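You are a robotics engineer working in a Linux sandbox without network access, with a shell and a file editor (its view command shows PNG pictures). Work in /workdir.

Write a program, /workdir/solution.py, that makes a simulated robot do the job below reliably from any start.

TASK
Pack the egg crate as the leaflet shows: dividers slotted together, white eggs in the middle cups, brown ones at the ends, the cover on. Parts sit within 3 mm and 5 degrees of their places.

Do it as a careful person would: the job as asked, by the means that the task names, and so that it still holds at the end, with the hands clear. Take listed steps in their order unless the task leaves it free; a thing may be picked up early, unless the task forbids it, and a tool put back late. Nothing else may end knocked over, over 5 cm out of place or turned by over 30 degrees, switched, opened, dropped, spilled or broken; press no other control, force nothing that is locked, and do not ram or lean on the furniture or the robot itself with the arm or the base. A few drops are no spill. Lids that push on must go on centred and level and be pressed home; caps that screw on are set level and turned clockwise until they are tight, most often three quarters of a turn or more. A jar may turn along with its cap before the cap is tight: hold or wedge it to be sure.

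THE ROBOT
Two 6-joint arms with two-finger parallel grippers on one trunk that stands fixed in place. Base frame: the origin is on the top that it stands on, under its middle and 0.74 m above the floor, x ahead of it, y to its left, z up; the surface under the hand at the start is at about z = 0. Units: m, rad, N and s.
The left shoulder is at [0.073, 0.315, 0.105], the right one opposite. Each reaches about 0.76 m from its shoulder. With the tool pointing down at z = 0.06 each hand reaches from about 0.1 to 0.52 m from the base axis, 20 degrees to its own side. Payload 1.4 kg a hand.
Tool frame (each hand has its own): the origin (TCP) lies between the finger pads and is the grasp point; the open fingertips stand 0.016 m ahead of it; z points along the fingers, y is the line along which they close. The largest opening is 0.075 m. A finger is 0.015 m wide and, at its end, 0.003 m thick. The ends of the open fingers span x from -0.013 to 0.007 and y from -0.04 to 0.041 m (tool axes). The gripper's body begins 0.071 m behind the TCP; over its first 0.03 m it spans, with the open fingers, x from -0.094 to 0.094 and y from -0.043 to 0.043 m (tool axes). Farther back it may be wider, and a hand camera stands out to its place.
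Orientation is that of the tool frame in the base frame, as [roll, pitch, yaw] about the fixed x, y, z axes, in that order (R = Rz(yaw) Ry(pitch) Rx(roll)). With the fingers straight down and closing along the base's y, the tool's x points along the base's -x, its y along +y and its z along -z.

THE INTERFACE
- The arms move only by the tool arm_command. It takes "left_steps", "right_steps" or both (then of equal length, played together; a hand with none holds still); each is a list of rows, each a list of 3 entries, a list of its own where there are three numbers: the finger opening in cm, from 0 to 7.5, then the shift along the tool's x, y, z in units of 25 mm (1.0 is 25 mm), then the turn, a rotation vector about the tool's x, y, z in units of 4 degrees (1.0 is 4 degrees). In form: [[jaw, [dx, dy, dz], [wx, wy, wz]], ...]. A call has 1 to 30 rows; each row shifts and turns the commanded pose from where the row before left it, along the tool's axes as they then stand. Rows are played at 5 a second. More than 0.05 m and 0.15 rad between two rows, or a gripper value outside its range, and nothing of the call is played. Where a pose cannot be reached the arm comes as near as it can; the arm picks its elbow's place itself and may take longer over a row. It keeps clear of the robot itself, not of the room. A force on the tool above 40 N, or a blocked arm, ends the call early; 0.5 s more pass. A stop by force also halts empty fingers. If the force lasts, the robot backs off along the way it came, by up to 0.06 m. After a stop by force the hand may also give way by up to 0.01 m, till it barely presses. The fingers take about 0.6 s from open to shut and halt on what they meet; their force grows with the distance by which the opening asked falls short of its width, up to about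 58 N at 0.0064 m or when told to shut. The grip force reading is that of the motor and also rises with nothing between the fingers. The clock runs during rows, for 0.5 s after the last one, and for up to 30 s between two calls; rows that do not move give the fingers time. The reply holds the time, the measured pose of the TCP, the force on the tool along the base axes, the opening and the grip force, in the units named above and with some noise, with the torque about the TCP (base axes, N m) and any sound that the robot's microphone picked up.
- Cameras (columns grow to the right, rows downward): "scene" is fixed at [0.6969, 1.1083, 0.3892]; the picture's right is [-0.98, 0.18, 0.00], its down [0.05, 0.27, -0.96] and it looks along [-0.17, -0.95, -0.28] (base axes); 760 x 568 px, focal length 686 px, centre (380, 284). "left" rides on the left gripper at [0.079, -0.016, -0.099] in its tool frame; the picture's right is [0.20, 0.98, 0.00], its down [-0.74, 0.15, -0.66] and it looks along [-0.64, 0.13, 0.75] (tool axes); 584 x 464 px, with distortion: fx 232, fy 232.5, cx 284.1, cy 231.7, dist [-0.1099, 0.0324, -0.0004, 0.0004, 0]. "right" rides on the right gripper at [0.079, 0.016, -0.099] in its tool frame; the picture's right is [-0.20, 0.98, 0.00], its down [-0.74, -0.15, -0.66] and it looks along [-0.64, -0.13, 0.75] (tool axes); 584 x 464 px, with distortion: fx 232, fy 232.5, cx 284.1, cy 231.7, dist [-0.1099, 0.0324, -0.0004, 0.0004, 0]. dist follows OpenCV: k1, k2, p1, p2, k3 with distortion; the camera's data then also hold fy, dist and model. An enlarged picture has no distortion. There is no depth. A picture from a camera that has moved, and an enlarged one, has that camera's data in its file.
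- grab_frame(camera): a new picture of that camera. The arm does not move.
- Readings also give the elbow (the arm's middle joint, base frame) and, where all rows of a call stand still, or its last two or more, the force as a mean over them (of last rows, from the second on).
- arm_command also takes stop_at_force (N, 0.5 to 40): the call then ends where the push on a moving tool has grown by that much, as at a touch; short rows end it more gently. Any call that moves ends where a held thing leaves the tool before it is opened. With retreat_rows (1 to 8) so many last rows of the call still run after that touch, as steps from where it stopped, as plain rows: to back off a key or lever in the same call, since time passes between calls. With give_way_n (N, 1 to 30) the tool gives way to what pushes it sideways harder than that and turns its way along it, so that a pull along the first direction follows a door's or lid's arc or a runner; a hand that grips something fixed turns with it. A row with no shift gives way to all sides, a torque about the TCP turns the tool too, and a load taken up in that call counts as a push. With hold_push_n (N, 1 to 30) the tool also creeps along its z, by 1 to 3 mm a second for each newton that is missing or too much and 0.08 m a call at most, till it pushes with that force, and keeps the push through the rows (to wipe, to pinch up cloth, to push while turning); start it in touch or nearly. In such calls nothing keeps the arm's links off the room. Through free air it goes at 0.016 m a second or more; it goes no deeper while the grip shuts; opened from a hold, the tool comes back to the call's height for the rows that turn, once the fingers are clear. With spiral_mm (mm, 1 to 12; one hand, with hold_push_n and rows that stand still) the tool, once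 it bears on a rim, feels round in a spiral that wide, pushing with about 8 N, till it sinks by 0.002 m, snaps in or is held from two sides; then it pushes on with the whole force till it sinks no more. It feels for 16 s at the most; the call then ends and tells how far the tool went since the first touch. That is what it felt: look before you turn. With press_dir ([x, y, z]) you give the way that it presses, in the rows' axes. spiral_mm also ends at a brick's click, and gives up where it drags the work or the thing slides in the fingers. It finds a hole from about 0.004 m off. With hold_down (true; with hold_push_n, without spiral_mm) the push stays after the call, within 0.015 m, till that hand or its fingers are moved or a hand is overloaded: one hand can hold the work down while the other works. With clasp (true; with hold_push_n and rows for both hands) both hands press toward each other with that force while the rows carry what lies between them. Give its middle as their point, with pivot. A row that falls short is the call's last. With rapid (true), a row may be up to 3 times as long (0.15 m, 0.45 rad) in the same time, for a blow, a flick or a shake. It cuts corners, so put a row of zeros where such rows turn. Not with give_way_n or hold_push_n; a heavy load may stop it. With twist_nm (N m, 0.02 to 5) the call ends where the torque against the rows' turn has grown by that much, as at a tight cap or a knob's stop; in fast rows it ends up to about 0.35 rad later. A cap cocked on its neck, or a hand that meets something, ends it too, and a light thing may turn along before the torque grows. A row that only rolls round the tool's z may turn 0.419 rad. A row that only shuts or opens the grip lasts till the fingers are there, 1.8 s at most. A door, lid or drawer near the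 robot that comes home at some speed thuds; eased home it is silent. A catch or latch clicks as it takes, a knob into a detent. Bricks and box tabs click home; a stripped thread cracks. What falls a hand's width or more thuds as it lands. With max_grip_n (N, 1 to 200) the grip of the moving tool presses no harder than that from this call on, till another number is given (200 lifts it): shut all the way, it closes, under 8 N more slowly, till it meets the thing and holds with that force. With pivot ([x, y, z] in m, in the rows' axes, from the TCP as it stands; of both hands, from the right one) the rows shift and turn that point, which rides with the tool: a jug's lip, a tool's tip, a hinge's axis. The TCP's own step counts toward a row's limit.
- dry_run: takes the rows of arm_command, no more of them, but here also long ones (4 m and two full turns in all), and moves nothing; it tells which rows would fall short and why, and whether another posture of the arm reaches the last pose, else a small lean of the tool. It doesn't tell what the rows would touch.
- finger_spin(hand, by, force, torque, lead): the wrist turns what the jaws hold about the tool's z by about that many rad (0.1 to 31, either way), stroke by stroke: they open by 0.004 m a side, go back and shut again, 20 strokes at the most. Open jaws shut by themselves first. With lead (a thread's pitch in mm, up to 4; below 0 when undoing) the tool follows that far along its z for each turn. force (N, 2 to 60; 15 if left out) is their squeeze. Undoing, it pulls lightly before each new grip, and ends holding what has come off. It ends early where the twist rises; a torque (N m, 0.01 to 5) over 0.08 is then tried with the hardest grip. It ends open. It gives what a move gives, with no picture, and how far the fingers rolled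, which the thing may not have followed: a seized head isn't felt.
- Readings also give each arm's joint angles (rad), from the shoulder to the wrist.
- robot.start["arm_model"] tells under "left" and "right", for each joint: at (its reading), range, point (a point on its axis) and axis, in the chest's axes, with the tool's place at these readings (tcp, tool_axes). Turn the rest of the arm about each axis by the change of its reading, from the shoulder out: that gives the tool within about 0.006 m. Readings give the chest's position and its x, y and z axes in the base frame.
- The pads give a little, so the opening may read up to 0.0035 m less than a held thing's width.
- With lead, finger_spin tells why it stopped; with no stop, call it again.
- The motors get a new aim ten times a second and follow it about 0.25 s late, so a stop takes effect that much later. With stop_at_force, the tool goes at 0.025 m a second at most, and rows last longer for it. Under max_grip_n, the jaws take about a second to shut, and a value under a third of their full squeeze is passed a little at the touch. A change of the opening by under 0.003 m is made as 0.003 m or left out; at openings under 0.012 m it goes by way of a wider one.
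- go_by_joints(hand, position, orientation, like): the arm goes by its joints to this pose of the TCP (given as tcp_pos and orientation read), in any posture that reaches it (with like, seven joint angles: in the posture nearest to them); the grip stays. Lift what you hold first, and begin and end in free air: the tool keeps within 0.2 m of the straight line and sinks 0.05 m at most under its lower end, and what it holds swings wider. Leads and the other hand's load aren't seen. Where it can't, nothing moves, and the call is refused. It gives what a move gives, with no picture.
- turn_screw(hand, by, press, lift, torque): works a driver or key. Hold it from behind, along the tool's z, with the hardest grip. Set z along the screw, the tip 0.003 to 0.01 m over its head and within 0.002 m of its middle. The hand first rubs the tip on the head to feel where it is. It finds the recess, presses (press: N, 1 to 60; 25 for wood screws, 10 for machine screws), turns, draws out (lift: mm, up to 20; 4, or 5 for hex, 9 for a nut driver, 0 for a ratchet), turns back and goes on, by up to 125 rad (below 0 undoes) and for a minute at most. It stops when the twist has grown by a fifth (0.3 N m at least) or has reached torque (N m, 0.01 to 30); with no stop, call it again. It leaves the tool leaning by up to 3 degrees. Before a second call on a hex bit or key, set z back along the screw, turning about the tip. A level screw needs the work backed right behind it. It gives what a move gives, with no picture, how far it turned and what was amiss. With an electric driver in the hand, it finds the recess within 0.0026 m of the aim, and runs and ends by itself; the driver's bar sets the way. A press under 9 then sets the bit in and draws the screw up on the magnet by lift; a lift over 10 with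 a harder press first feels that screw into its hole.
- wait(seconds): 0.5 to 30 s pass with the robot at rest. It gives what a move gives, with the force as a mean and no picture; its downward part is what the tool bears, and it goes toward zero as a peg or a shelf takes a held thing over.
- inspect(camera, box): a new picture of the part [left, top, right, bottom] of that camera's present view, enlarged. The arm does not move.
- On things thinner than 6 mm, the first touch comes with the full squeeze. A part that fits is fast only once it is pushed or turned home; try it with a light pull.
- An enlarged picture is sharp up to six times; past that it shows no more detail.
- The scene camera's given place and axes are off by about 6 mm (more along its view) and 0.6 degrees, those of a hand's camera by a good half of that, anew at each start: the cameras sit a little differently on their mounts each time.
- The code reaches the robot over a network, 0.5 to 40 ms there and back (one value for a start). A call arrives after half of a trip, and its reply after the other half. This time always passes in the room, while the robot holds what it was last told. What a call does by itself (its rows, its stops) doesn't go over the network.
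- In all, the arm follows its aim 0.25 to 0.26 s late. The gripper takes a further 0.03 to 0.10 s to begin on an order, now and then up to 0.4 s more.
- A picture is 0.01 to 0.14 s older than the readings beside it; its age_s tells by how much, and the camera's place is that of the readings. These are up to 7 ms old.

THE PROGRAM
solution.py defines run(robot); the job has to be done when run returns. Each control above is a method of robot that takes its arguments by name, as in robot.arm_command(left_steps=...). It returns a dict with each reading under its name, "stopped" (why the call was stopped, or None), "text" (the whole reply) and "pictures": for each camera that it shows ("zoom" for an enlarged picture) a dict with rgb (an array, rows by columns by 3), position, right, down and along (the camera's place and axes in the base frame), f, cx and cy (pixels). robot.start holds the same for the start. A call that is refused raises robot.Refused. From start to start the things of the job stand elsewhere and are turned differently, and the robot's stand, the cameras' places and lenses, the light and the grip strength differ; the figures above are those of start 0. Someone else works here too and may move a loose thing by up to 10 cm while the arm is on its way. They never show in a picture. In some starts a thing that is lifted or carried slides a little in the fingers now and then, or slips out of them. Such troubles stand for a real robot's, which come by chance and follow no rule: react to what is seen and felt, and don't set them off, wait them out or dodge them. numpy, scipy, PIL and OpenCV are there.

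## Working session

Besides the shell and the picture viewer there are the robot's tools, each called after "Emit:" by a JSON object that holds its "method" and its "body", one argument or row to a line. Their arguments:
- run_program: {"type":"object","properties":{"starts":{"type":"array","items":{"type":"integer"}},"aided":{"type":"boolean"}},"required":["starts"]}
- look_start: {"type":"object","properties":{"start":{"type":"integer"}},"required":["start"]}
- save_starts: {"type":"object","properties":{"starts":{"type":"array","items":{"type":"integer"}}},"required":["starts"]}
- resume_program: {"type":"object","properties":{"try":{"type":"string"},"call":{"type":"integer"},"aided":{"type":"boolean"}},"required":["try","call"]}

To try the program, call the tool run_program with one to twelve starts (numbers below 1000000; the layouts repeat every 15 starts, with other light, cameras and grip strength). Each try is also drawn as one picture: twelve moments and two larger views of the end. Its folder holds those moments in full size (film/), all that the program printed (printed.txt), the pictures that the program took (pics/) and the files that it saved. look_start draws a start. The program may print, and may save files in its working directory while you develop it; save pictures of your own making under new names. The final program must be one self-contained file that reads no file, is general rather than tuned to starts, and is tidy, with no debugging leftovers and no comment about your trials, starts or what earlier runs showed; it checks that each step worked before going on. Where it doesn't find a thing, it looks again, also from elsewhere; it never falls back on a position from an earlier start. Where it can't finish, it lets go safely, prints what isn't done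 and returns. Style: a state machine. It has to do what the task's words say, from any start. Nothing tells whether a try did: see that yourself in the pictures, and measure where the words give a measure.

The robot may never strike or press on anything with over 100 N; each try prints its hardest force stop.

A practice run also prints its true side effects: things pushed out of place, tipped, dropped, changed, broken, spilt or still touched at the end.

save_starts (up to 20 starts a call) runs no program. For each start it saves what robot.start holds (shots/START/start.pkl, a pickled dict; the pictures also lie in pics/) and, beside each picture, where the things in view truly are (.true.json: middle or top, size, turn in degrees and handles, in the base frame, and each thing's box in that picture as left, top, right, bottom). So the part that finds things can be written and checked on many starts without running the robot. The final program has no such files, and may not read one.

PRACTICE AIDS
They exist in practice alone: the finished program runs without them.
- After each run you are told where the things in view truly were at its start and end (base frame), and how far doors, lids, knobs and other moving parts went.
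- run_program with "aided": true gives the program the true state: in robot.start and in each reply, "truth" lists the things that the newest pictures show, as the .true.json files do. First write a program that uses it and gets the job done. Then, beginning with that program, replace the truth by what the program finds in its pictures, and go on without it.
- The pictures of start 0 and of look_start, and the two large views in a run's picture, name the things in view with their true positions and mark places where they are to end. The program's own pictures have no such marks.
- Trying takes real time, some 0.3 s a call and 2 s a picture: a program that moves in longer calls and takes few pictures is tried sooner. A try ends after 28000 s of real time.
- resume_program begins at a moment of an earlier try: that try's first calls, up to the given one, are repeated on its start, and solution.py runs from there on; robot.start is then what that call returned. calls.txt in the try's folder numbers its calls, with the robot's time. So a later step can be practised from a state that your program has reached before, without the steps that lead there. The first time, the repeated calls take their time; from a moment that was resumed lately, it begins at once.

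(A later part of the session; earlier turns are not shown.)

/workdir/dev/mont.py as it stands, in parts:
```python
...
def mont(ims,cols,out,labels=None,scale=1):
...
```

```bash
cd /workdir; md5sum solution.py; wc -l src/*.py; cat runs/071_start92/printed.txt; echo ----; cat runs/071_start90/printed.txt; ls runs/071_start92
```

```text
efdeed835b303f0b056922295839625c  solution.py
   107 src/01_geom.py
   199 src/02_shape.py
   240 src/03_view.py
    84 src/04_parts.py
   141 src/05_robot.py
   145 src/06_map.py
   304 src/07_arm.py
   159 src/08_world.py
   120 src/09_find.py
   241 src/10_survey.py
   248 src/11_plan.py
   132 src/12_scout.py
   275 src/13_hands.py
   205 src/14_job.py
  2600 total
Setback: the left arm stopped: stopped in row 13 (left hand): the held thing left the tool; the commanded pose is now the measured one.
The brown one doesn't sit well.
Setback: the crate one isn't where it was.
The crate is packed.
----
The brown one doesn't sit well.
The brown one doesn't sit well.
Setback: the cover one isn't where it was.
Setback: the cover is out of reach.
Setback: the cover is out of reach.
Setback: the cover is out of reach.
Setback: the cover is out of reach.
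Setback: the cover is out of reach.
Setback: the cover is out of reach.
Setback: the cover is out of reach.
Setback: the cover is out of reach.
Setback: the cover is out of reach.
Setback: the cover is out of reach.
Setback: the cover is out of reach.
Setback: the cover is out of reach.
Setback: the cover is out of reach.
Setback: the cover is out of reach.
Setback: the cover is out of reach.
Setback: the cover is out of reach.
Not done: cover not in place.
calls.txt
film
film.png
pics
printed.txt
solution.py
```

```bash
cd /workdir; cat src/14_job.py
```

```text
# ---------------------------------------------------------------- the job

# The setbacks and the seconds allowed since a thing last reached its goal.
MOST_SETBACKS, PATIENCE = 16, 900
MOST_STEPS, MOST_RESEATS = 300, 12


class Job:
    """The state machine: each state is a method that returns the next state."""

    def __init__(self, robot):
        self.world = World(robot)
        self.survey, self.planner = Survey(self.world), Planner(self.world)
        self.scout = Scout(self.world, self.survey)
        self.hands = Hands(self.world, self.survey, self.scout)
        self.plan, self.arm, self.unfound, self.inspected = None, None, None, False
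        self.setbacks, self.reseats, self.last_success = 0, 0, self.world.time

    def run(self):
        state = self.search
        for step in itertools.count():
            try:
                state = state()
            except (Setback, self.world.robot.Refused, np.linalg.LinAlgError) as trouble:
                print(f"Setback: {trouble}.")
                self.setbacks += 1
                state = None if state == self.retire else self.recover
            if state is None:
                return self.report()
            if state == self.choose and self.stalled() or self.setbacks > 2 * MOST_SETBACKS or step > MOST_STEPS:
                state = self.retire

    def stalled(self):
        return self.setbacks > MOST_SETBACKS or self.world.time > self.last_success + PATIENCE

    def open_goals(self):
        return [goal for goal in self.world.goals if not self.fills(self.world.occupant(goal), goal)]

    def strays(self):
        return [egg for egg in self.world.named(*EGGS) if egg in self.survey.strays]

    def fills(self, thing, goal):
        return thing is not None and goal in self.world.goals and thing.name == goal.kind

    def free(self, places, thing, cost=0.0):
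        """Those of the places that are empty and take this thing, each with a cost."""
        kinds = (thing.name, "egg") if thing.name in EGGS else (thing.name,)
        return [(place, cost) for place in places if place.kind in kinds and self.world.occupant(place) is None]

    def plan_for(self, thing):
        """A plan that takes a thing to its goal, or to a rest from which it gets there more easily."""
        world, planner, goals = self.world, self.planner, self.free(self.world.goals, thing)
        plan = planner.direct(thing, goals)
        if plan and (plan.cost < EASY or thing.name not in EGGS):
            return plan
        rests = self.free(world.cups + world.slots, thing) + (goals if thing.name in EGGS else [])
        if thing is world.cover and planner.can_take(thing):
            rests = planner.table_spots(self.scout.views_toward(thing))
        return cheapest([plan, planner.by_way_of(thing, rests, goals)])

    # ---- states

    def search(self):
        """Looks about until every thing is found, or there is nowhere left to look from."""
        for view in self.scout.views(self.arm):
            self.survey.take_in(view)
            if not self.survey.missing():
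                break
        self.unfound = self.survey.missing()
        for thing in self.world.named(*DIVIDERS):
            self.judge(thing)
        return self.choose

    def choose(self):
        """Decides on the next thing to move, in the leaflet's order."""
        world, goals = self.world, self.open_goals()
        if not goals:
            return self.retire
        if self.survey.missing() != self.unfound:
            return self.search
        if self.arm and self.arm.load:
            return self.put
        if world.cover.fallen and world.covered():
            return self.uncover
        if not world.crate.known:
            self.unfound = None
            raise Setback("the crate isn't found")
        kind = goals[0].kind
        if kind == "cover" and not self.inspected:
            return self.inspect
        if kind in EGGS and self.strays():
            return self.examine
        things = [thing for thing in world.named(*(EGG_COUNT if kind in EGGS else [kind]))
                  if thing.known and not self.fills(thing, thing.place)]
        things.sort(key=lambda thing: (thing.holder is not world.crate, thing.name != "white", thing.place is not None))
        for thing in things:
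            self.plan = self.plan_for(thing)
            if self.plan:
                return self.take
        if kind == "cover" and things:
            return self.drag
        self.unfound = None
        self.survey.strays.update(things)
        raise Setback(f"no {kind} one can be brought to its place")

    def examine(self):
        """Finds out how an egg rests that isn't where it was put."""
        egg = self.strays()[0]
        self.scout.examine(egg)
        self.judge(egg)
        return self.choose

    def take(self):
        """Picks the planned thing up; a hold that fails is less likely to be chosen again."""
        self.arm = self.plan.arm
        try:
            self.hands.take(self.plan)
        except Setback:
            self.planner.failed.append(self.plan.thing.T @ self.plan.hold)
            raise
        return self.put

    def put(self):
        """Puts the load in its planned place, or in another if it has come to lie otherwise in the hand."""
        world, arm, handling, load = self.world, self.arm, self.plan.handling, self.arm.load
        places = [(self.plan.place, 0.0)]
        if self.plan.place in world.goals:
            places += self.free(world.goals, load, cost=2.0)
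        places += self.free(world.cups + world.slots, load, cost=6.0)
        seat = self.planner.seat(arm, handling, [entry for entry in places if entry[0].holder.known])
        if seat is None:
            self.planner.failed.append(self.plan.origin @ self.plan.hold)
            self.hands.put_back(self.plan)
            raise Setback(f"there is no way to put the {load.name} one in")
        self.inspected &= load is world.cover
        self.hands.put(self.plan, *seat)
        self.judge(load)
        if self.fills(load, load.place):
            self.setbacks, self.last_success = 0, world.time
        return self.choose

    def judge(self, thing):
        """Takes a thing's place from it if it doesn't sit well there, so that it is put in anew."""
        if thing.place in self.world.goals and not sits(thing, thing.place) and self.reseats < MOST_RESEATS:
            print(f"The {thing.name} one doesn't sit well.")
            thing.place, self.reseats = None, self.reseats + 1

    def uncover(self):
        """Sets a fallen cover aside, so that what lies under it can be looked over."""
        cover = self.world.cover
        spots = self.planner.table_spots(self.scout.views_toward(cover))
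        self.plan = self.planner.by_way_of(cover, spots, self.free(self.world.goals, cover))
        if self.plan is None:
            cover.found = False
            raise Setback("the cover can't be taken off the crate")
        return self.take

    def drag(self):
        """Draws the cover nearer, since no hand can take it where it stands."""
        self.arm, hook, pull = self.planner.hook()
        self.hands.drag(self.arm, hook, pull)
        return self.choose

    def inspect(self):
        """Looks the packed crate over from two sides before the cover goes on."""
        world, crate = self.world, self.world.crate
        for egg in world.named(*EGGS):
            egg.loosen(about(spread(0.0, 4 * DEG), -EGG_PIVOT))
        for self.arm in self.scout.visit(crate, crate.at + Z * 38 * MM, 2):
            self.hands.look(self.arm.camera, crate, *world.contents(crate), enlarge=True, dim=False)
        for thing in world.contents(crate):
            self.judge(thing)
        self.inspected = True
        return self.choose

    def recover(self):
        """Finds out what the hand still holds and gets it clear."""
        backed = [arm for arm in self.world.arms if arm.back_off()]
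        arm = self.arm
        if arm is not None:
            if arm.load and not self.hands.holds(arm, self.plan.handling):
                arm.load.lose()
                arm.load, self.inspected = None, False
            if arm.at[2] < 0.12 and arm not in backed:
                self.hands.lift(arm, 50 * MM)
        return self.choose

    def retire(self):
        """Leaves the hands empty and clear."""
        if self.arm is not None:
            if self.arm.load:
                self.hands.put_back(self.plan)
            self.scout.raise_arm(self.arm)

    def report(self):
        world, left = self.world, [goal.kind for goal in self.open_goals()]
        if self.reseats == MOST_RESEATS:
            left += [part.name for part in world.contents(world.crate) if part.place and not sits(part, part.place)]
        print(f"Not done: {', '.join(left)} not in place." if left else "The crate is packed.")


def run(robot):
    Job(robot).run()
```

```bash
cd /workdir; cat src/13_hands.py; tail -150 runs/071_start92/calls.txt | cut -c1-170
```

```text
# ---------------------------------------------------------------- taking and putting

# How a thing may lie in the fingers when they have shut, and how it may slide later; about the TCP.
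GRIPPED = {"flat": spread(mm(1, 0.3, 1), degrees(0.6, 0.7, 0.3)), "round": spread(mm(1, 0.5, 1), 2 * DEG)}
SLID = {"flat": spread(mm(4, 0.3, 4), degrees(1, 5, 0.4)), "round": spread(mm(4, 0.5, 4), 8 * DEG)}
KNOCKED, TILTED = spread(mm(3, 3, 4), 6 * DEG), spread(1 * MM, 8 * DEG)
JOSTLED = resting(1 * MM, 0.3 * DEG)
# The height over its seat at which a thing may first touch, and how widely it feels round when blocked.
ENTRY = {"long": 19 * MM, "short": 26 * MM, "cover": 20 * MM}
DITHER = {"long": (1 * MM, 0.9 * MM, 0.55 * DEG), "short": (1 * MM, 0.9 * MM, 0.9 * DEG),
          "cover": (6 * MM, 6 * MM, 2 * DEG)}
# The angle to the line of sight at which a divider shows well enough.
FACING = 35 * DEG
# Multiples of these numbers fill a box evenly.
STRIDES = np.array([0.8192, 0.671, 0.5497])
PECKS = (0, 0, 0.2, 0.4, 0.6, 0.8, 1, 0.5, 1, 1)
RIM, PUSH, BEARING = WALL_Z - FLOOR_Z, 3.5 * MM, 1.8


def build(thing):
    return "round" if thing.name in EGGS else "flat"


def slide(load):
    """How a thing may have slid in the fingers, along the base axes."""
    return turned(about(SLID[build(load)], load.offset[:3, 3]), load.holder.T)


def misfit(thing, place):
    """The distance and the angle by which a thing is off a place."""
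    off = inv(place.T) @ thing.T
    spin = 0 if thing.name in EGGS else abs(math.remainder(yaw_of(off), math.pi))
    return np.linalg.norm(off[:3, 3]), max(angle(off[:3, 2], Z), spin)


def sits(thing, place):
    distance, tilt = misfit(thing, place)
    return distance < 2.6 * MM and tilt < 3.5 * DEG


class Hands:
    """Takes things up and puts them down, looking as it goes."""

    def __init__(self, world, survey, scout):
        self.world, self.survey, self.scout = world, survey, scout
        self.pecks = 0

    def look(self, camera, *things, enlarge=False, dim=True):
        """A new view, with these things measured; it is a setback if one has gone, or doesn't show in good light."""
        world, things = self.world, [thing for thing in things if thing is not Table]
        view = world.picture(camera, Body(Group([thing.body() for thing in things]), np.eye(4)) if enlarge else None)
        for thing in things:
            if thing in world.arms:
                world.observe(view, thing)
                continue
            if thing.holder in world.arms:
                world.observe(view, thing, 0.42, slide(thing))
                continue
            if thing in world.large and thing.holder is Table:
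                seen = self.survey.follow(view, thing, dim)
            elif thing.name in DIVIDERS and thing.holder is world.crate:
                # Deep in its grooves it shows too little to be missed; only a clear fit counts.
                seen = world.observe(view, thing, 0.5, turned(ASKEW, thing.T)) or None
            elif thing.name in DIVIDERS:
                seen = world.observe(view, thing, 0.42, turned(ASKEW, thing.T))
                thing.found = seen is not False or dim
            else:
                seen = world.observe(view, thing, 0.35, KNOCKED)
                thing.found = seen is not False or thing is world.cover
            if not thing.found or seen is False and not dim:
                raise Setback(f"the {thing.name} one isn't where it was")
        return view

    def check_colour(self, view, egg):
        """From close by, an egg may show that its colour was mistaken."""
        colour, sure = egg_colour(view, egg.at, table_colour(view, 0.1))
        if sure and colour != egg.name:
            egg.name = colour
            raise Setback(f"the egg turns out to be {colour}")

    def glance(self, egg):
        """Adds the scene camera's view of an egg, whose tilt toward the hand's camera hardly shows in that."""
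        world = self.world
        world.observe(world.picture(world.scene, egg.body()), egg, 0.6, TILTED)

    def show(self, arm, holder):
        """Lets the scene camera measure a large load, since the hand's camera sees only its near part.
        A divider is turned for that if it would show edge on."""
        world, load, start = self.world, arm.load, arm.T
        sight = load.at - world.scene.T[:3, 3]
        facing = math.remainder(yaw_of(load.T) - math.atan2(sight[1], sight[0]), math.pi)
        edge_on = load.name in DIVIDERS and abs(facing) < 0.75 * FACING
        yaws = sorted((FACING - facing, -FACING - facing), key=abs) if edge_on else []
        goals = (nudged(load.T, np.r_[0, 0, 10 * MM, 0, 0, yaw]) @ inv(load.offset) for yaw in yaws)
        moved = any(arm.travel(arm.hovering(goal, 0.0)[0], world.obstacles(arm)) for goal in goals)
        if moved:
            self.look(arm.camera, holder)
        self.look(world.scene, holder, load, enlarge=True)
        world.observe(world.picture(arm.camera), load, 0.42)
        if moved:
            arm.move(start)

    def hover(self, arm, above, height, *things):
        """Goes to a height over a pose that goes with these things, and sees to it that it still does
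        and that the robot would let the hand come down."""
        planned = above(height)
        if self.scout.reach(arm, planned):
            self.look(arm.camera, *things, dim=False)
            if distance_between(planned, above(height)) > 25 * MM:
                raise Setback("things have moved")
            if not arm.barred([arm.read_for(above(share * height)) for share in (1, 0.5, 0, -0.05)]):
                arm.settle(above(height), 3.5 * MM, 1.2 * DEG, 2)
                return
        arm.refused.append(above(0))
        raise Setback(f"the {arm.name} arm finds no free way")

    def lift(self, arm, height):
        arm.move(arm.hovering(arm.T, height)[0], 12 * MM)

    def holds(self, arm, handling):
        return max(handling.width - 5 * MM, 0.4 * MM) < arm.width < handling.width + 4 * MM

    def take(self, plan):
        arm, thing, handling = plan.arm, plan.thing, plan.handling

        def above(height):
            return arm.hovering(thing.T @ plan.hold, height)[0]

        if thing.name in EGGS and angle(thing.T[:3, 2], Z) > 5 * DEG:
            self.glance(thing)
        arm.jaw = handling.opening
        self.hover(arm, above, handling.lift, arm, thing.holder, thing)
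        arm.move(above(2 * MM))
        view = self.look(arm.camera, thing.holder, thing)
        if thing.name in EGGS:
            self.check_colour(view, thing)
        arm.settle(above(0), 1.2 * MM, 0.7 * DEG, 4)
        # Shutting centres the thing, and squares it if it is flat.
        kept = (1, 0, 1, 0, 1, 0) if build(thing) == "flat" else (1, 0, 1, 1, 1, 1)
        off = gap(np.eye(4), inv(arm.T) @ above(0)) * kept
        in_hand = nudged(np.eye(4), off) @ inv(plan.hold)
        arm.grip(0, handling.force)
        if not self.holds(arm, handling):
            arm.grip(handling.opening)
            thing.loosen(turned(ASKEW, thing.T) if thing.name in DIVIDERS else KNOCKED)
            raise Setback(f"the grip on the {thing.name} one failed")
        thing.put(arm, in_hand, about(GRIPPED[build(thing)], in_hand[:3, 3]))
        arm.load, thing.fallen = thing, False
        self.lift(arm, handling.lift + 5 * MM)
        if not self.holds(arm, handling):
            raise Setback(f"the {thing.name} one slipped")
        self.look(arm.camera, thing)

    def put(self, plan, place, spin):
        """Puts the load in a place. Where it doesn't go in, the hand looks anew at how it holds it."""
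        world, arm, load, handling, holder = self.world, plan.arm, plan.thing, plan.handling, place.holder
        entry = ENTRY.get(place.kind, 4 * MM)

        def above(height):
            return arm.hovering(place.T @ spin @ inv(load.offset), height, place.T[:3, 3])[0]

        self.hover(arm, above, handling.lift_for(place), holder, *([load] if load.name in EGGS else []))
        if load.name in EGGS:
            self.glance(load)
        else:
            self.show(arm, holder)
        arm.move(above(entry + 5 * MM), 12 * MM)
        arm.settle(above(entry + 5 * MM), 1.5 * MM, 0.5 * DEG, 2)
        if place.kind in ENTRY:
            arm.swoop(arm.aim)
        self.look(arm.camera, holder, *([] if load.name in DIVIDERS else [load]))
        if not self.holds(arm, handling):
            raise Setback(f"the {load.name} one slipped")
        leeway = 15 * MM if holder is Table else 8 * MM
        if not (self.peck(arm, place, spin) if place.kind in ENTRY else self.set_down(arm, place.T @ spin, leeway)):
            self.lift(arm, handling.lift_for(place))
            load.loosen(slide(load))
            if holder is world.crate:
                holder.loosen(JOSTLED)
            raise Setback(f"the {load.name} one doesn't go in")
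        arm.load = None
        world.seat(load, place, place.offset @ spin, placed=True)
        arm.grip(handling.release)
        self.lift(arm, handling.lift)
        self.look(arm.camera, holder, load)

    def put_back(self, plan):
        """Sets the load down where it was taken, or else where it is."""
        arm = plan.arm
        arm.travel(arm.hovering(plan.origin @ inv(plan.thing.offset), plan.handling.lift)[0], self.world.obstacles(arm))
        self.set_down(arm, shifted(plan.thing.T, Z * (plan.origin[2, 3] - plan.thing.at[2])), 15 * MM, 40)
        arm.load, plan.thing.found = None, False
        arm.grip(plan.handling.opening)
        self.lift(arm, plan.handling.lift)

    def steer(self, arm, miss, drop):
        """The aim that corrects this much of the load's pose and lies so far under the hand."""
        load = arm.load
        aim = nudged(arm.aim, gap(arm.T, nudged(load.T, miss * (1, 1, 0, 1, 1, 1)) @ inv(load.offset)))
        aim[2, 3] = arm.read[2, 3] - drop
        return aim

    def set_down(self, arm, seat, leeway, steps=8):
        """Lowers the load until it bears lightly; tells whether that is within the leeway of its seat."""
        stalls = 0
        for _ in range(steps):
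            before = arm.load.at[2]
            aim = self.steer(arm, 0.6 * gap(arm.load.T, seat), 6.5 * MM)
            arm.play([between(arm.aim, aim, 0.5), aim, aim])
            stalls = stalls + 1 if before - arm.load.at[2] < 1.2 * MM else 0
            if stalls and arm.load.at[2] - seat[2, 3] < (4 * MM if stalls < 3 else leeway):
                arm.rise(3 * MM)
                return True
        return False

    def peck(self, arm, place, spin):
        """Brings the load down on a narrow seat. Where it is blocked, the hand looks how far off it is
        and comes down anew; the longer that fails, the wider it feels round."""
        world, load, aside = self.world, arm.load, np.eye(4)
        lag, gain = np.clip(arm.read[2, 3] - arm.aim[2, 3], 0, 5 * MM), np.full(6, 0.8)
        idle = arm.force[2]
        for width in PECKS:
            seat, before, self.pecks = place.T @ spin, aside, self.pecks + 1
            aside = flat(*(self.pecks * STRIDES % 1 * 2 - 1) * DITHER[load.name] * width)
            miss = gain * gap(load.T, seat @ before) + gap(seat @ before, seat @ aside)
            arm.swoop(self.steer(arm, miss, load.at[2] - seat[2, 3] - RIM + PUSH + lag))
            height = self.push_on(arm, seat @ aside, lag, idle)
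            if height < 4 * MM:
                arm.rise(arm.read[2, 3] - arm.aim[2, 3] - lag)
                return True
            if height < RIM - PUSH:
                # One end has gone in alone, so the load has turned in the fingers.
                break
            place.holder.loosen(JOSTLED / 9)
            world.observe(world.picture(arm.camera), place.holder, 0.3)
            gain = np.array([0.45, 0.45, 0, 0, 0, 0.7])
        return False

    def push_on(self, arm, seat, lag, idle):
        """Pushes the load down, lightly near the rim, until it stops and bears; tells its height over the seat.
        While the force stays near its idle reading, it is the joints' friction that holds the hand back."""
        before, height, extras = RIM, arm.load.at[2] - seat[2, 3], 0
        while height > -1 * MM:
            if before - height < 1.2 * MM:
                if arm.force[2] - idle > BEARING or extras == 2:
                    break
                extras += 1
            push = np.interp(height, (RIM / 3, RIM - PUSH), (3 * PUSH, PUSH)) + extras * 1.5 * MM
            aim = self.steer(arm, 0.4 * gap(arm.load.T, seat), push + lag)
            arm.play([shifted(aim, Z * push / 3), aim, aim])
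            before, height = height, arm.load.at[2] - seat[2, 3]
        return height

    def drag(self, arm, hook, pull):
        """Hooks the shut fingers into the cover's top and draws it nearer."""
        cover = self.world.cover

        def above(height):
            return arm.hovering(cover.T @ hook, height)[0]

        arm.jaw = 0.0
        self.hover(arm, above, 40 * MM, cover)
        arm.move(above(18 * MM))
        self.look(arm.camera, cover)
        arm.settle(above(18 * MM), 1.5 * MM, 1 * DEG, 3)
        arm.move(above(0), 6 * MM)
        arm.settle(above(0), 2 * MM, 1.5 * DEG, 2)
        start = arm.at
        arm.shift(np.r_[pull, 0, 0, 0], 6 * MM)
        cover.put(Table, shifted(cover.T, 0.85 * (arm.at - start) * (1, 1, 0)), resting(10 * MM, 6 * DEG))
        arm.shift(np.r_[-6 * MM * unit(pull), 0, 0, 0])
        self.lift(arm, 45 * MM)
        self.look(arm.camera, cover)
272 355.2 s dry_run
273 358.9 s arm_command
274 359.0 s grab_frame
275 359.5 s dry_run
276 361.2 s arm_command
277 361.3 s grab_frame
278 362.6 s arm_command
279 364.5 s arm_command
280 366.9 s arm_command
281 366.9 s grab_frame
282 367.4 s dry_run
283 371.4 s arm_command
284 371.4 s grab_frame
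285 372.4 s dry_run
286 372.5 s inspect
287 374.6 s arm_command
288 374.6 s grab_frame
289 376.4 s arm_command
290 377.5 s arm_command
291 378.7 s arm_command
292 379.6 s arm_command
293 380.6 s arm_command
294 382.7 s arm_command
295 382.8 s grab_frame
296 384.3 s dry_run
297 386.5 s arm_command
298 386.7 s dry_run
299 391.5 s arm_command
300 391.5 s grab_frame
301 392.0 s dry_run
302 392.9 s arm_command
303 394.7 s arm_command
304 394.7 s grab_frame
305 396.0 s arm_command
306 397.0 s arm_command
307 397.9 s arm_command
308 399.9 s arm_command
309 402.0 s arm_command
310 402.1 s grab_frame
311 402.5 s dry_run
312 406.0 s arm_command
313 406.1 s grab_frame
314 406.9 s dry_run
315 407.9 s arm_command
316 407.9 s inspect
317 410.2 s arm_command
318 410.3 s grab_frame
319 412.3 s arm_command
320 413.4 s arm_command
321 414.6 s arm_command
322 415.5 s arm_command
323 416.4 s arm_command
324 418.6 s arm_command
325 418.6 s grab_frame
326 419.6 s dry_run
327 421.7 s arm_command
328 421.8 s inspect
329 425.5 s dry_run
330 429.2 s arm_command
331 429.3 s inspect
332 432.1 s dry_run
333 434.7 s arm_command
334 434.7 s grab_frame
335 435.8 s dry_run
336 438.3 s arm_command
337 438.3 s grab_frame
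338 439.2 s grab_frame
339 440.5 s dry_run
340 446.5 s arm_command
341 446.5 s grab_frame
342 447.5 s dry_run
343 448.4 s arm_command
344 450.6 s arm_command
345 450.6 s grab_frame
346 452.1 s arm_command
347 453.0 s arm_command
348 453.9 s arm_command
349 454.9 s arm_command
350 456.1 s arm_command
351 458.6 s arm_command
352 458.6 s grab_frame
353 459.0 s dry_run
354 464.6 s arm_command
355 464.6 s grab_frame
356 464.7 s dry_run
357 464.7 s inspect
358 465.2 s grab_frame
359 466.9 s arm_command
360 467.9 s arm_command
361 468.8 s arm_command
362 468.9 s grab_frame
363 470.4 s arm_command
364 471.6 s arm_command
365 472.5 s arm_command
366 473.5 s arm_command
367 475.4 s arm_command
368 475.5 s grab_frame
369 476.1 s dry_run
370 479.5 s arm_command
371 479.5 s grab_frame
372 480.4 s dry_run
373 482.1 s arm_command
374 482.2 s grab_frame
375 483.4 s arm_command
376 484.4 s arm_command
377 485.4 s arm_command
378 486.3 s arm_command
379 487.3 s arm_command
380 489.4 s arm_command
381 489.4 s grab_frame
382 490.1 s dry_run
383 495.4 s arm_command
384 495.5 s grab_frame
385 496.2 s dry_run
386 497.1 s arm_command
387 497.2 s inspect
388 497.9 s grab_frame
389 500.4 s arm_command
390 501.4 s arm_command
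391 504.1 s arm_command
392 504.2 s grab_frame
393 505.4 s inspect
394 506.3 s grab_frame
395 507.3 s grab_frame
396 508.1 s dry_run
397 511.8 s arm_command
398 511.9 s dry_run
399 513.2 s arm_command
400 513.3 s grab_frame
401 517.5 s inspect
402 518.6 s dry_run
403 522.6 s arm_command
404 522.6 s grab_frame
405 523.4 s dry_run
406 524.4 s arm_command
407 524.4 s inspect
408 525.2 s grab_frame
409 527.7 s arm_command
410 528.7 s arm_command
411 531.4 s arm_command
412 531.5 s grab_frame
413 536.3 s arm_command
414 537.5 s arm_command
415 538.6 s arm_command
416 539.6 s arm_command
417 540.5 s arm_command
418 542.5 s arm_command
419 542.5 s grab_frame
420 543.3 s dry_run
421 547.1 s arm_command
```

```bash
cd /workdir; cat src/08_world.py; cat src/04_parts.py; ls runs/071_start92/pics | tail -80 | tr '\n' ' '
```

```text
# ---------------------------------------------------------------- the scene

FIT_DOUBT = spread(0.15 * MM, 0.06 * DEG)
EGGS, DIVIDERS = ("brown", "white", "egg"), ("long", "short")
EGG_PIVOT = mm(0, 0, -7.8)


def leaning(axes):
    """The pose on its cup of an egg with these axes."""
    return pose(axes, -EGG_PIVOT[2] * axes[:, 2] * (1, 1, 0))


def underside(thing, T):
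    return apply(T, thing.shape.points)[:, 2].min()


def seat_doubt(kind, T, placed):
    """How closely a thing at pose T follows its slot or cup. An egg tilts about a point under its middle."""
    if kind in DIVIDERS:
        return turned(spread(mm(0.5 if placed else 1, 0.4, 0.2), np.array([0.7 if placed else 2, 0.1, 0.5]) * DEG), T)
    if kind in EGGS:
        tilt = 3 * DEG + angle(T[:3, 2], Z) / 5 if placed else 1 * DEG
        return about(spread(0.15 * MM, tilt), T[:3, :3] @ -EGG_PIVOT)
    return resting(1 * MM, 0.5 * DEG)


class World:
    """The robot, its cameras and the things that it knows of. Until a cup of the egg board has been
    seen, a stand-in "egg" sits in it."""

    def __init__(self, robot):
        self.robot, self.chart, self.things = robot, Map(), []
        self.scene = SceneCamera(robot, self.chart)
        self.arms = [Arm(robot, self.chart, name) for name in SIDES]
        self.large = [self.add(name) for name in ("leaflet", "cover", "crate", "board", "rack")]
        self.leaflet, self.cover, self.crate, self.board, self.rack = self.large
        self.slots = [Place(self.rack, kind, T) for kind, T in RACK_SLOTS]
        self.cups = [Place(self.board, "egg", pose(p=cup)) for cup in BOARD_CUPS]
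        self.goals = [Place(self.crate, kind, T) for kind, T in CRATE_SLOTS]
        self.goals += [Place(self.crate, "brown" if cup[0] else "white", pose(p=cup)) for cup in CRATE_CUPS]
        self.goals.append(Place(self.crate, "cover", pose(p=Z * FLOOR_Z)))
        for place in self.slots + self.cups:
            self.seat(self.add(place.kind), place, place.offset)

    @property
    def time(self):
        return max(arm.time for arm in self.arms)

    def add(self, name):
        self.things.append(Thing(self.chart, name))
        return self.things[-1]

    def seat(self, thing, place, T, placed=False):
        thing.put(place.holder, T, seat_doubt(thing.name, T, placed), place)

    def named(self, *names):
        return [thing for thing in self.things if thing.name in names and thing.found]

    def occupant(self, place):
        return next((thing for thing in self.things if thing.place is place and thing.found), None)

    def other(self, arm):
        return self.arms[arm is self.arms[0]]

    def contents(self, thing):
        return [other for other in self.things if other.holder is thing and other.found]

    def whole(self, thing):
        """The shape of a thing with all that sits in it."""
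        parts = [Body(part.shape, part.offset) for part in self.contents(thing)]
        return Group([Body(thing.shape, np.eye(4)), *parts]) if parts else thing.shape

    def covered(self):
        """Tells whether the cover sits on the crate or has fallen on it."""
        cover, crate = self.cover, self.crate
        if not (cover.known and cover.fallen and crate.known):
            return cover in self.contents(crate)
        points = apply(cover.T, cover.shape.points)
        return any(thing.body().distance(points, 30 * MM).min() < 10 * MM for thing in (crate, *self.contents(crate)))

    def bodies(self, *but):
        return [thing.body() for thing in self.things if thing.known and thing not in but]

    def standing(self, *but):
        """All that stands still: the things, the trunk and, once it is known, the wall that the robot faces."""
        walls = []
        for fixture in (self.board, self.rack):
            if fixture.known:
                back = fixture.T[:3, 1] * np.sign(fixture.T[0, 1])
                foot = fixture.at + back * FROM_WALL[fixture.name]
                walls.append(Body(WALL, flat(foot[0], foot[1], math.atan2(back[1], back[0]))))
        return self.bodies(*but) + TRUNK + walls[:1]

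    def obstacles(self, arm, *but):
        """What this arm and its load must keep clear of."""
        return self.standing(arm.load, *but) + self.other(arm).bodies(ARM_SPACING)

    def occluders(self, view, *but):
        bodies = self.bodies(*but) + TRUNK
        for arm in self.arms:
            if arm.camera is not view.camera:
                bodies += arm.bodies()
            elif arm not in but:
                bodies.append(arm.body())
        return bodies

    def picture(self, camera, body=None, margin=20 * MM):
        """A new view; with a body, enlarged to show just that."""
        if body is None:
            return camera.took(View(self.robot.grab_frame(camera=camera.name)["pictures"][camera.name]))
        whole = copy.copy(camera.whole)
        whole.T = camera.T
        corners = apply(body.T, body.shape.corners)
        pixels, size = whole.project(corners), np.array([whole.width, whole.height])
        low, high = np.clip(pixels.min(0), 0, size), np.clip(pixels.max(0), 0, size)
        half = size / 2 * np.clip(((high - low + 2 * margin * whole.scale(corners.mean(0))) / size).max(), 1 / 6, 1)
        middle = np.clip((low + high) / 2, half, size - half)
        box = [int(value) for value in (*(middle - half), *(middle + half))]
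        return camera.took(View(self.robot.inspect(camera=camera.name, box=box)["pictures"]["zoom"]))

    def search(self, view, frame, extra=0.0):
        """Finds a thing or a hand in a view, within its doubt and this much more."""
        view.T = view.camera.T
        doubt = self.chart.doubt(frame, view.camera) + extra
        body, contents = frame.body(), [] if frame in self.arms else self.contents(frame)
        others = self.occluders(view, frame, *contents)
        if not contents:
            return search_pose(view, body, doubt, others)
        T = search_pose(view, Body(self.whole(frame), body.T), doubt, others).T
        return self.fit_alone(view, frame, T, doubt, others)

    def fit_alone(self, view, thing, T, doubt, others):
        """Fits a thing that lies about pose T by its own edges, without those of its contents."""
        others = others + [Body(part.shape, T @ part.offset) for part in self.contents(thing)]
        return fit_pose(view, Body(thing.shape, T), 2 * doubt, others, reaches=(2, 1.5))

    def accept(self, view, frame, fit, jump=None):
        """Enters a fit into the map. A thing that lies well outside its doubt is taken to have made a `jump`;
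        if it is screwed down, the hand has."""
        noise = np.linalg.inv(fit.info + np.linalg.inv(spread(0.1, 1.0)))
        miss, noise = gap(frame.T, fit.T) + noise @ fit.pull, 9 * noise + FIT_DOUBT
        if jump is not None and miss @ np.linalg.solve(self.chart.doubt(frame, view.camera) + noise, miss) > 25:
            (view.camera.arm if frame in (self.board, self.rack) else frame).loosen(jump)
        self.chart.update(frame, view.camera, miss, noise)
        view.T = view.camera.T

    def observe(self, view, frame, least=0.5, jump=None):
        """Measures a thing or a hand in a view; tells whether it is there, or None if the view can't tell."""
        fit = self.search(view, frame)
        if jump is not None and fit.support < least + 0.2 and fit.expected:
            wider = self.search(view, frame, jump)
            sunk = frame.place and underside(frame, wider.T) < underside(frame, frame.place.T) - 2 * MM
            fit = wider if wider.support > max(fit.support, least) + 0.12 and not sunk else fit
        if fit.support >= least:
            self.accept(view, frame, fit, jump)
            return True
        return False if fit.expected >= (30 if frame.name in EGGS else 120) else None

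# ---------------------------------------------------------------- the parts

CRATE_FEET, FLOOR_Z, WALL_Z = mm(3, 8, 24)
HALF_LENGTH = {"long": 91.5 * MM, "short": 61.5 * MM}
CRATE_CUPS = [mm(x, y, 38) for x in (-60, 0, 60) for y in (-30, 30)]
BOARD_CUPS = [mm(x, y, 38) for x in (-78, 0, 78) for y in (-39, 39)]
# Divider frames lie in the middle of the lower edge, x along the divider.
RACK_SLOTS = [("long", flat(0, 45 * MM, 0, 6 * MM)), ("short", flat(0, 0, 0, 6 * MM)),
              ("short", flat(0, -45 * MM, 0, 6 * MM))]
CRATE_SLOTS = [("long", flat(0, 0, 0, FLOOR_Z)), ("short", flat(-30 * MM, 0, math.pi / 2, FLOOR_Z)),
               ("short", flat(30 * MM, 0, math.pi / 2, FLOOR_Z))]


def crate_shape():
    shape = Shape().box(mm(-107, 107), mm(-77, 77), mm(0.7, 7.4), WOOD)
    shape.box(mm(-88, 88), mm(-58, 58), mm(1, 8), FLOOR, 0)
    for s in (-1, 1):
        shape.box(mm(-97, 97), s * mm(62.5, 67), mm(7, 24), WOOD)
        shape.box(s * mm(92.5, 97), mm(-67, 67), mm(7, 24), WOOD)
        for span in (mm(-92.5, -32.7), mm(-27.3, 27.3), mm(32.7, 92.5)):
            shape.box(span, s * mm(58, 62.5), mm(7, 24), WOOD)
        for span in (mm(-62.5, -2.7), mm(2.7, 62.5)):
            shape.box(s * mm(88, 92.5), span, mm(7, 24), WOOD)
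    for x, y, _ in CRATE_CUPS:
        shape.ring(x, y, *mm(15.5, 21, 8, 21))
    return shape


def divider_shape(kind):
    shape, end = Shape(), HALF_LENGTH[kind] / MM - 0.15
    teeth = [(-end, -32.6), (-27.4, 27.4), (32.6, end)] if kind == "long" else [(-end, -2.6), (2.6, end)]
    outlines = [[(-end, 0), (end, 0), (end, 12.5), (-end, 12.5)]]
    outlines += [[(a, 12.5), (b, 12.5), (b, 23.4), (b - 2.6, 26), (a + 2.6, 26), (a, 23.4)] for a, b in teeth]
    for outline in outlines:
        shape.hull([mm(x, y, z if kind == "long" else 26 - z) for x, z in outline for y in (-2, 2)], TEAK, 3 * MM, 8)
    return shape


def rack_shape():
    shape = Shape().box(mm(-40, 40), mm(-65, 65), mm(0.5, 5.6), WOOD)
    for y, s, t in itertools.product((-45, 0, 45), (-1, 1), (-1, 1)):
        shape.box(s * mm(12.2, 23.7), mm(y + 3.4 * t, y + 10.9 * t), mm(5.6, 13.8), WOOD)
    return shape


def board_shape():
    shape = Shape().box(mm(-115, 115), mm(-71.5, 71.5), mm(0.5, 5.8), WOOD)
    for x, y, _ in BOARD_CUPS:
        shape.ring(x, y, *mm(15.5, 21, 6, 19))
    return shape


def cover_shape():
    shape = Shape()
    wall = ((0, 0), (0, 66), (6, 66), (6, 2.6), (3, 0))
    for s in (-1, 1):
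        shape.hull([mm(x, s * (74.5 - d), z) for x in (-104.5, 104.5) for d, z in wall], WOOD)
        shape.hull([mm(s * (104.5 - d), y, z) for y in (-74.5, 74.5) for d, z in wall], WOOD)
        shape.box(mm(-104.4, 104.4), s * mm(52.6, 74.4), mm(66, 70.8), WOOD)
    shape.box(mm(-104.4, 104.4), mm(-12.9, 12.9), mm(66, 70.8), WOOD)
    return shape.box(mm(-39.2, 39.2), mm(-7.4, 7.4), mm(70.8, 92.2), HANDLE)


def leaflet_shape():
    """A tent of card; it is known by the drawings on its face."""
    side = ((-97, 0), (-97, 4), (52, 266), (58, 264), (97, 0))
    shape = Shape().hull([mm(x, y, z) for x in (-210, 210) for y, z in side], PAPER, 0)
    up, out = unit([0, 149, 262]), unit([0, -262, 149])
    for drawing in (((56, 15), (56, 113), (194.5, 113), (194.5, 15)),
                    ((-95, 47), (-93, 78), (-60, 127), (39, 94), (40, 67), (7, 13)),
                    ((-199, 47), (-198, 68), (-177, 100), (-109, 77), (-109, 57), (-131, 25)),
                    ((-199, 182), (-177, 221), (-109, 199), (-131, 159))):
        shape.hull([mm(x, -97, 4) + (s * up + d * out) * MM for x, s in drawing for d in (-1, 0.2)], FLOOR, 6 * MM)
    return shape


SHAPES = {"leaflet": leaflet_shape(), "cover": cover_shape(), "crate": crate_shape(), "board": board_shape(),
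          "rack": rack_shape(), "long": divider_shape("long"), "short": divider_shape("short"),
          "brown": EggShape(BROWN), "white": EggShape(WHITE), "egg": EggShape(BROWN)}
EGG_COUNT = {"white": 2, "brown": 4}
# The bench stands against a wall. The board and the rack are screwed down lengthwise, this far from it.
WALL = Shape().box((0, 0.5), (-2, 2), (-0.1, 1.5), PAPER, 0)
FROM_WALL = {"board": 475 * MM, "rack": 515 * MM}
324_zoom.json 324_zoom.png 326_left.json 326_left.png 334_left.json 334_left.png 339_left.json 339_left.png 343_left.json 343_left.png 349_left.json 349_left.png 353_left.json 353_left.png 356_zoom.json 356_zoom.png 358_left.json 358_left.png 365_left.json 365_left.png 368_zoom.json 368_zoom.png 372_zoom.json 372_zoom.png 375_left.json 375_left.png 378_left.json 378_left.png 379_scene.json 379_scene.png 382_left.json 382_left.png 386_left.json 386_left.png 393_left.json 393_left.png 397_left.json 397_left.png 399_zoom.json 399_zoom.png 400_left.json 400_left.png 404_left.json 404_left.png 410_left.json 410_left.png 413_left.json 413_left.png 416_left.json 416_left.png 424_left.json 424_left.png 427_left.json 427_left.png 430_zoom.json 430_zoom.png 431_left.json 431_left.png 435_left.json 435_left.png 436_zoom.json 436_zoom.png 437_left.json 437_left.png 438_scene.json 438_scene.png 443_left.json 443_left.png 444_zoom.json 444_zoom.png 447_left.json 447_left.png 450_zoom.json 450_zoom.png 451_left.json 451_left.png 455_left.json 455_left.png 463_left.json 463_left.png 
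```

```bash
cd /workdir; ls runs/071_start92/pics/*.png | xargs -n1 basename | tr '\n' ' '; echo; cat dev/mont.py; tail -12 runs/071_start92/calls.txt; grep -n "stop" runs/071_start92/calls.txt
```

```text
000_left.png 000_right.png 000_scene.png 001_scene.png 002_zoom.png 003_zoom.png 004_zoom.png 005_zoom.png 007_zoom.png 013_left.png 014_zoom.png 016_zoom.png 019_left.png 020_zoom.png 022_zoom.png 027_left.png 032_left.png 039_left.png 043_left.png 048_left.png 049_zoom.png 050_left.png 058_left.png 069_left.png 073_left.png 077_left.png 085_left.png 088_left.png 091_zoom.png 092_left.png 097_left.png 099_left.png 102_left.png 105_left.png 116_left.png 119_left.png 124_left.png 132_left.png 136_left.png 138_zoom.png 139_left.png 143_left.png 146_left.png 148_left.png 158_left.png 162_left.png 166_left.png 173_left.png 176_left.png 178_zoom.png 181_left.png 189_left.png 192_left.png 197_left.png 203_left.png 206_left.png 210_zoom.png 214_left.png 222_left.png 225_left.png 228_left.png 232_left.png 237_left.png 238_zoom.png 241_left.png 242_zoom.png 246_left.png 247_zoom.png 248_zoom.png 252_left.png 256_left.png 262_left.png 266_left.png 268_zoom.png 270_left.png 277_left.png 281_left.png 284_left.png 291_left.png 294_left.png 296_zoom.png 301_left.png 308_left.png 311_left.png 314_left.png 319_left.png 322_left.png 324_zoom.png 326_left.png 334_left.png 339_left.png 343_left.png 349_left.png 353_left.png 356_zoom.png 358_left.png 365_left.png 368_zoom.png 372_zoom.png 375_left.png 378_left.png 379_scene.png 382_left.png 386_left.png 393_left.png 397_left.png 399_zoom.png 400_left.png 404_left.png 410_left.png 413_left.png 416_left.png 424_left.png 427_left.png 430_zoom.png 431_left.png 435_left.png 436_zoom.png 437_left.png 438_scene.png 443_left.png 444_zoom.png 447_left.png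 450_zoom.png 451_left.png 455_left.png 463_left.png 
import sys,pickle,cv2,numpy as np
def mont(ims,cols,out,labels=None,scale=1):
    H=max(i.shape[0] for i in ims);W=max(i.shape[1] for i in ims)
    rows=(len(ims)+cols-1)//cols
    M=np.zeros((rows*H,cols*W,3),np.uint8)
    for k,i in enumerate(ims):
        i=np.ascontiguousarray(i).copy()
        if labels: cv2.putText(i,str(labels[k]),(4,16),0,0.55,(255,255,0),1,cv2.LINE_AA)
        M[k//cols*H:k//cols*H+i.shape[0],k%cols*W:k%cols*W+i.shape[1]]=i
    if scale!=1: M=cv2.resize(M,None,fx=scale,fy=scale,interpolation=cv2.INTER_AREA)
    cv2.imwrite(out,M[...,::-1])
if __name__=='__main__':
    S=pickle.load(open(sys.argv[1],'rb')); tags=sys.argv[4:]
    S=[s for t in tags for s in S if s['tag']==t] if tags else S
    mont([s['pic']['rgb'] for s in S],int(sys.argv[3]),sys.argv[2],[s['tag'] for s in S])
410 528.7 s arm_command
411 531.4 s arm_command
412 531.5 s grab_frame
413 536.3 s arm_command
414 537.5 s arm_command
415 538.6 s arm_command
416 539.6 s arm_command
417 540.5 s arm_command
418 542.5 s arm_command
419 542.5 s grab_frame
420 543.3 s dry_run
421 547.1 s arm_command
```

View /workdir/runs/071_start92/film.png

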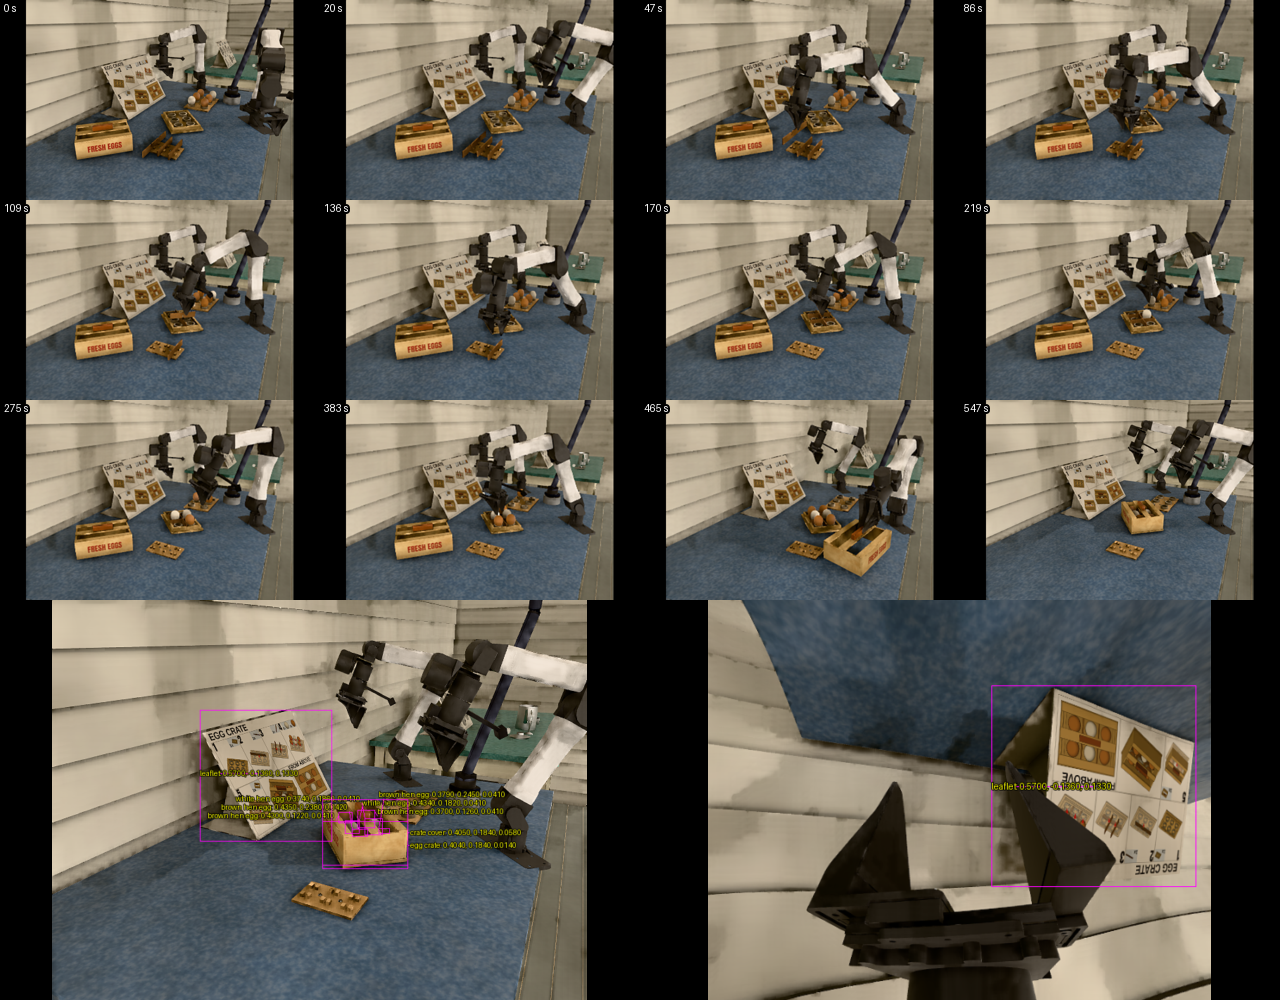

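```bash
cd /workdir; cat > dev/m2.py <<'E'
import sys,cv2,glob
sys.path.insert(0,'/workdir/dev')
from mont import mont
run,out,cols=sys.argv[1:4]
fs=[glob.glob(f'/workdir/runs/{run}/pics/{int(n):03d}_*.png')[0] for n in sys.argv[4:]]
ims=[cv2.imread(f)[...,::-1] for f in fs]
ims=[cv2.resize(i,(584,464),interpolation=cv2.INTER_AREA) for i in ims]
mont(ims,int(cols),out,[f.split('/')[-1] for f in fs])
E
python3 dev/m2.py 071_start92 /tmp/a.png 3 358 365 368 372 436 437 438 443 444
```

```text
(no output)
```

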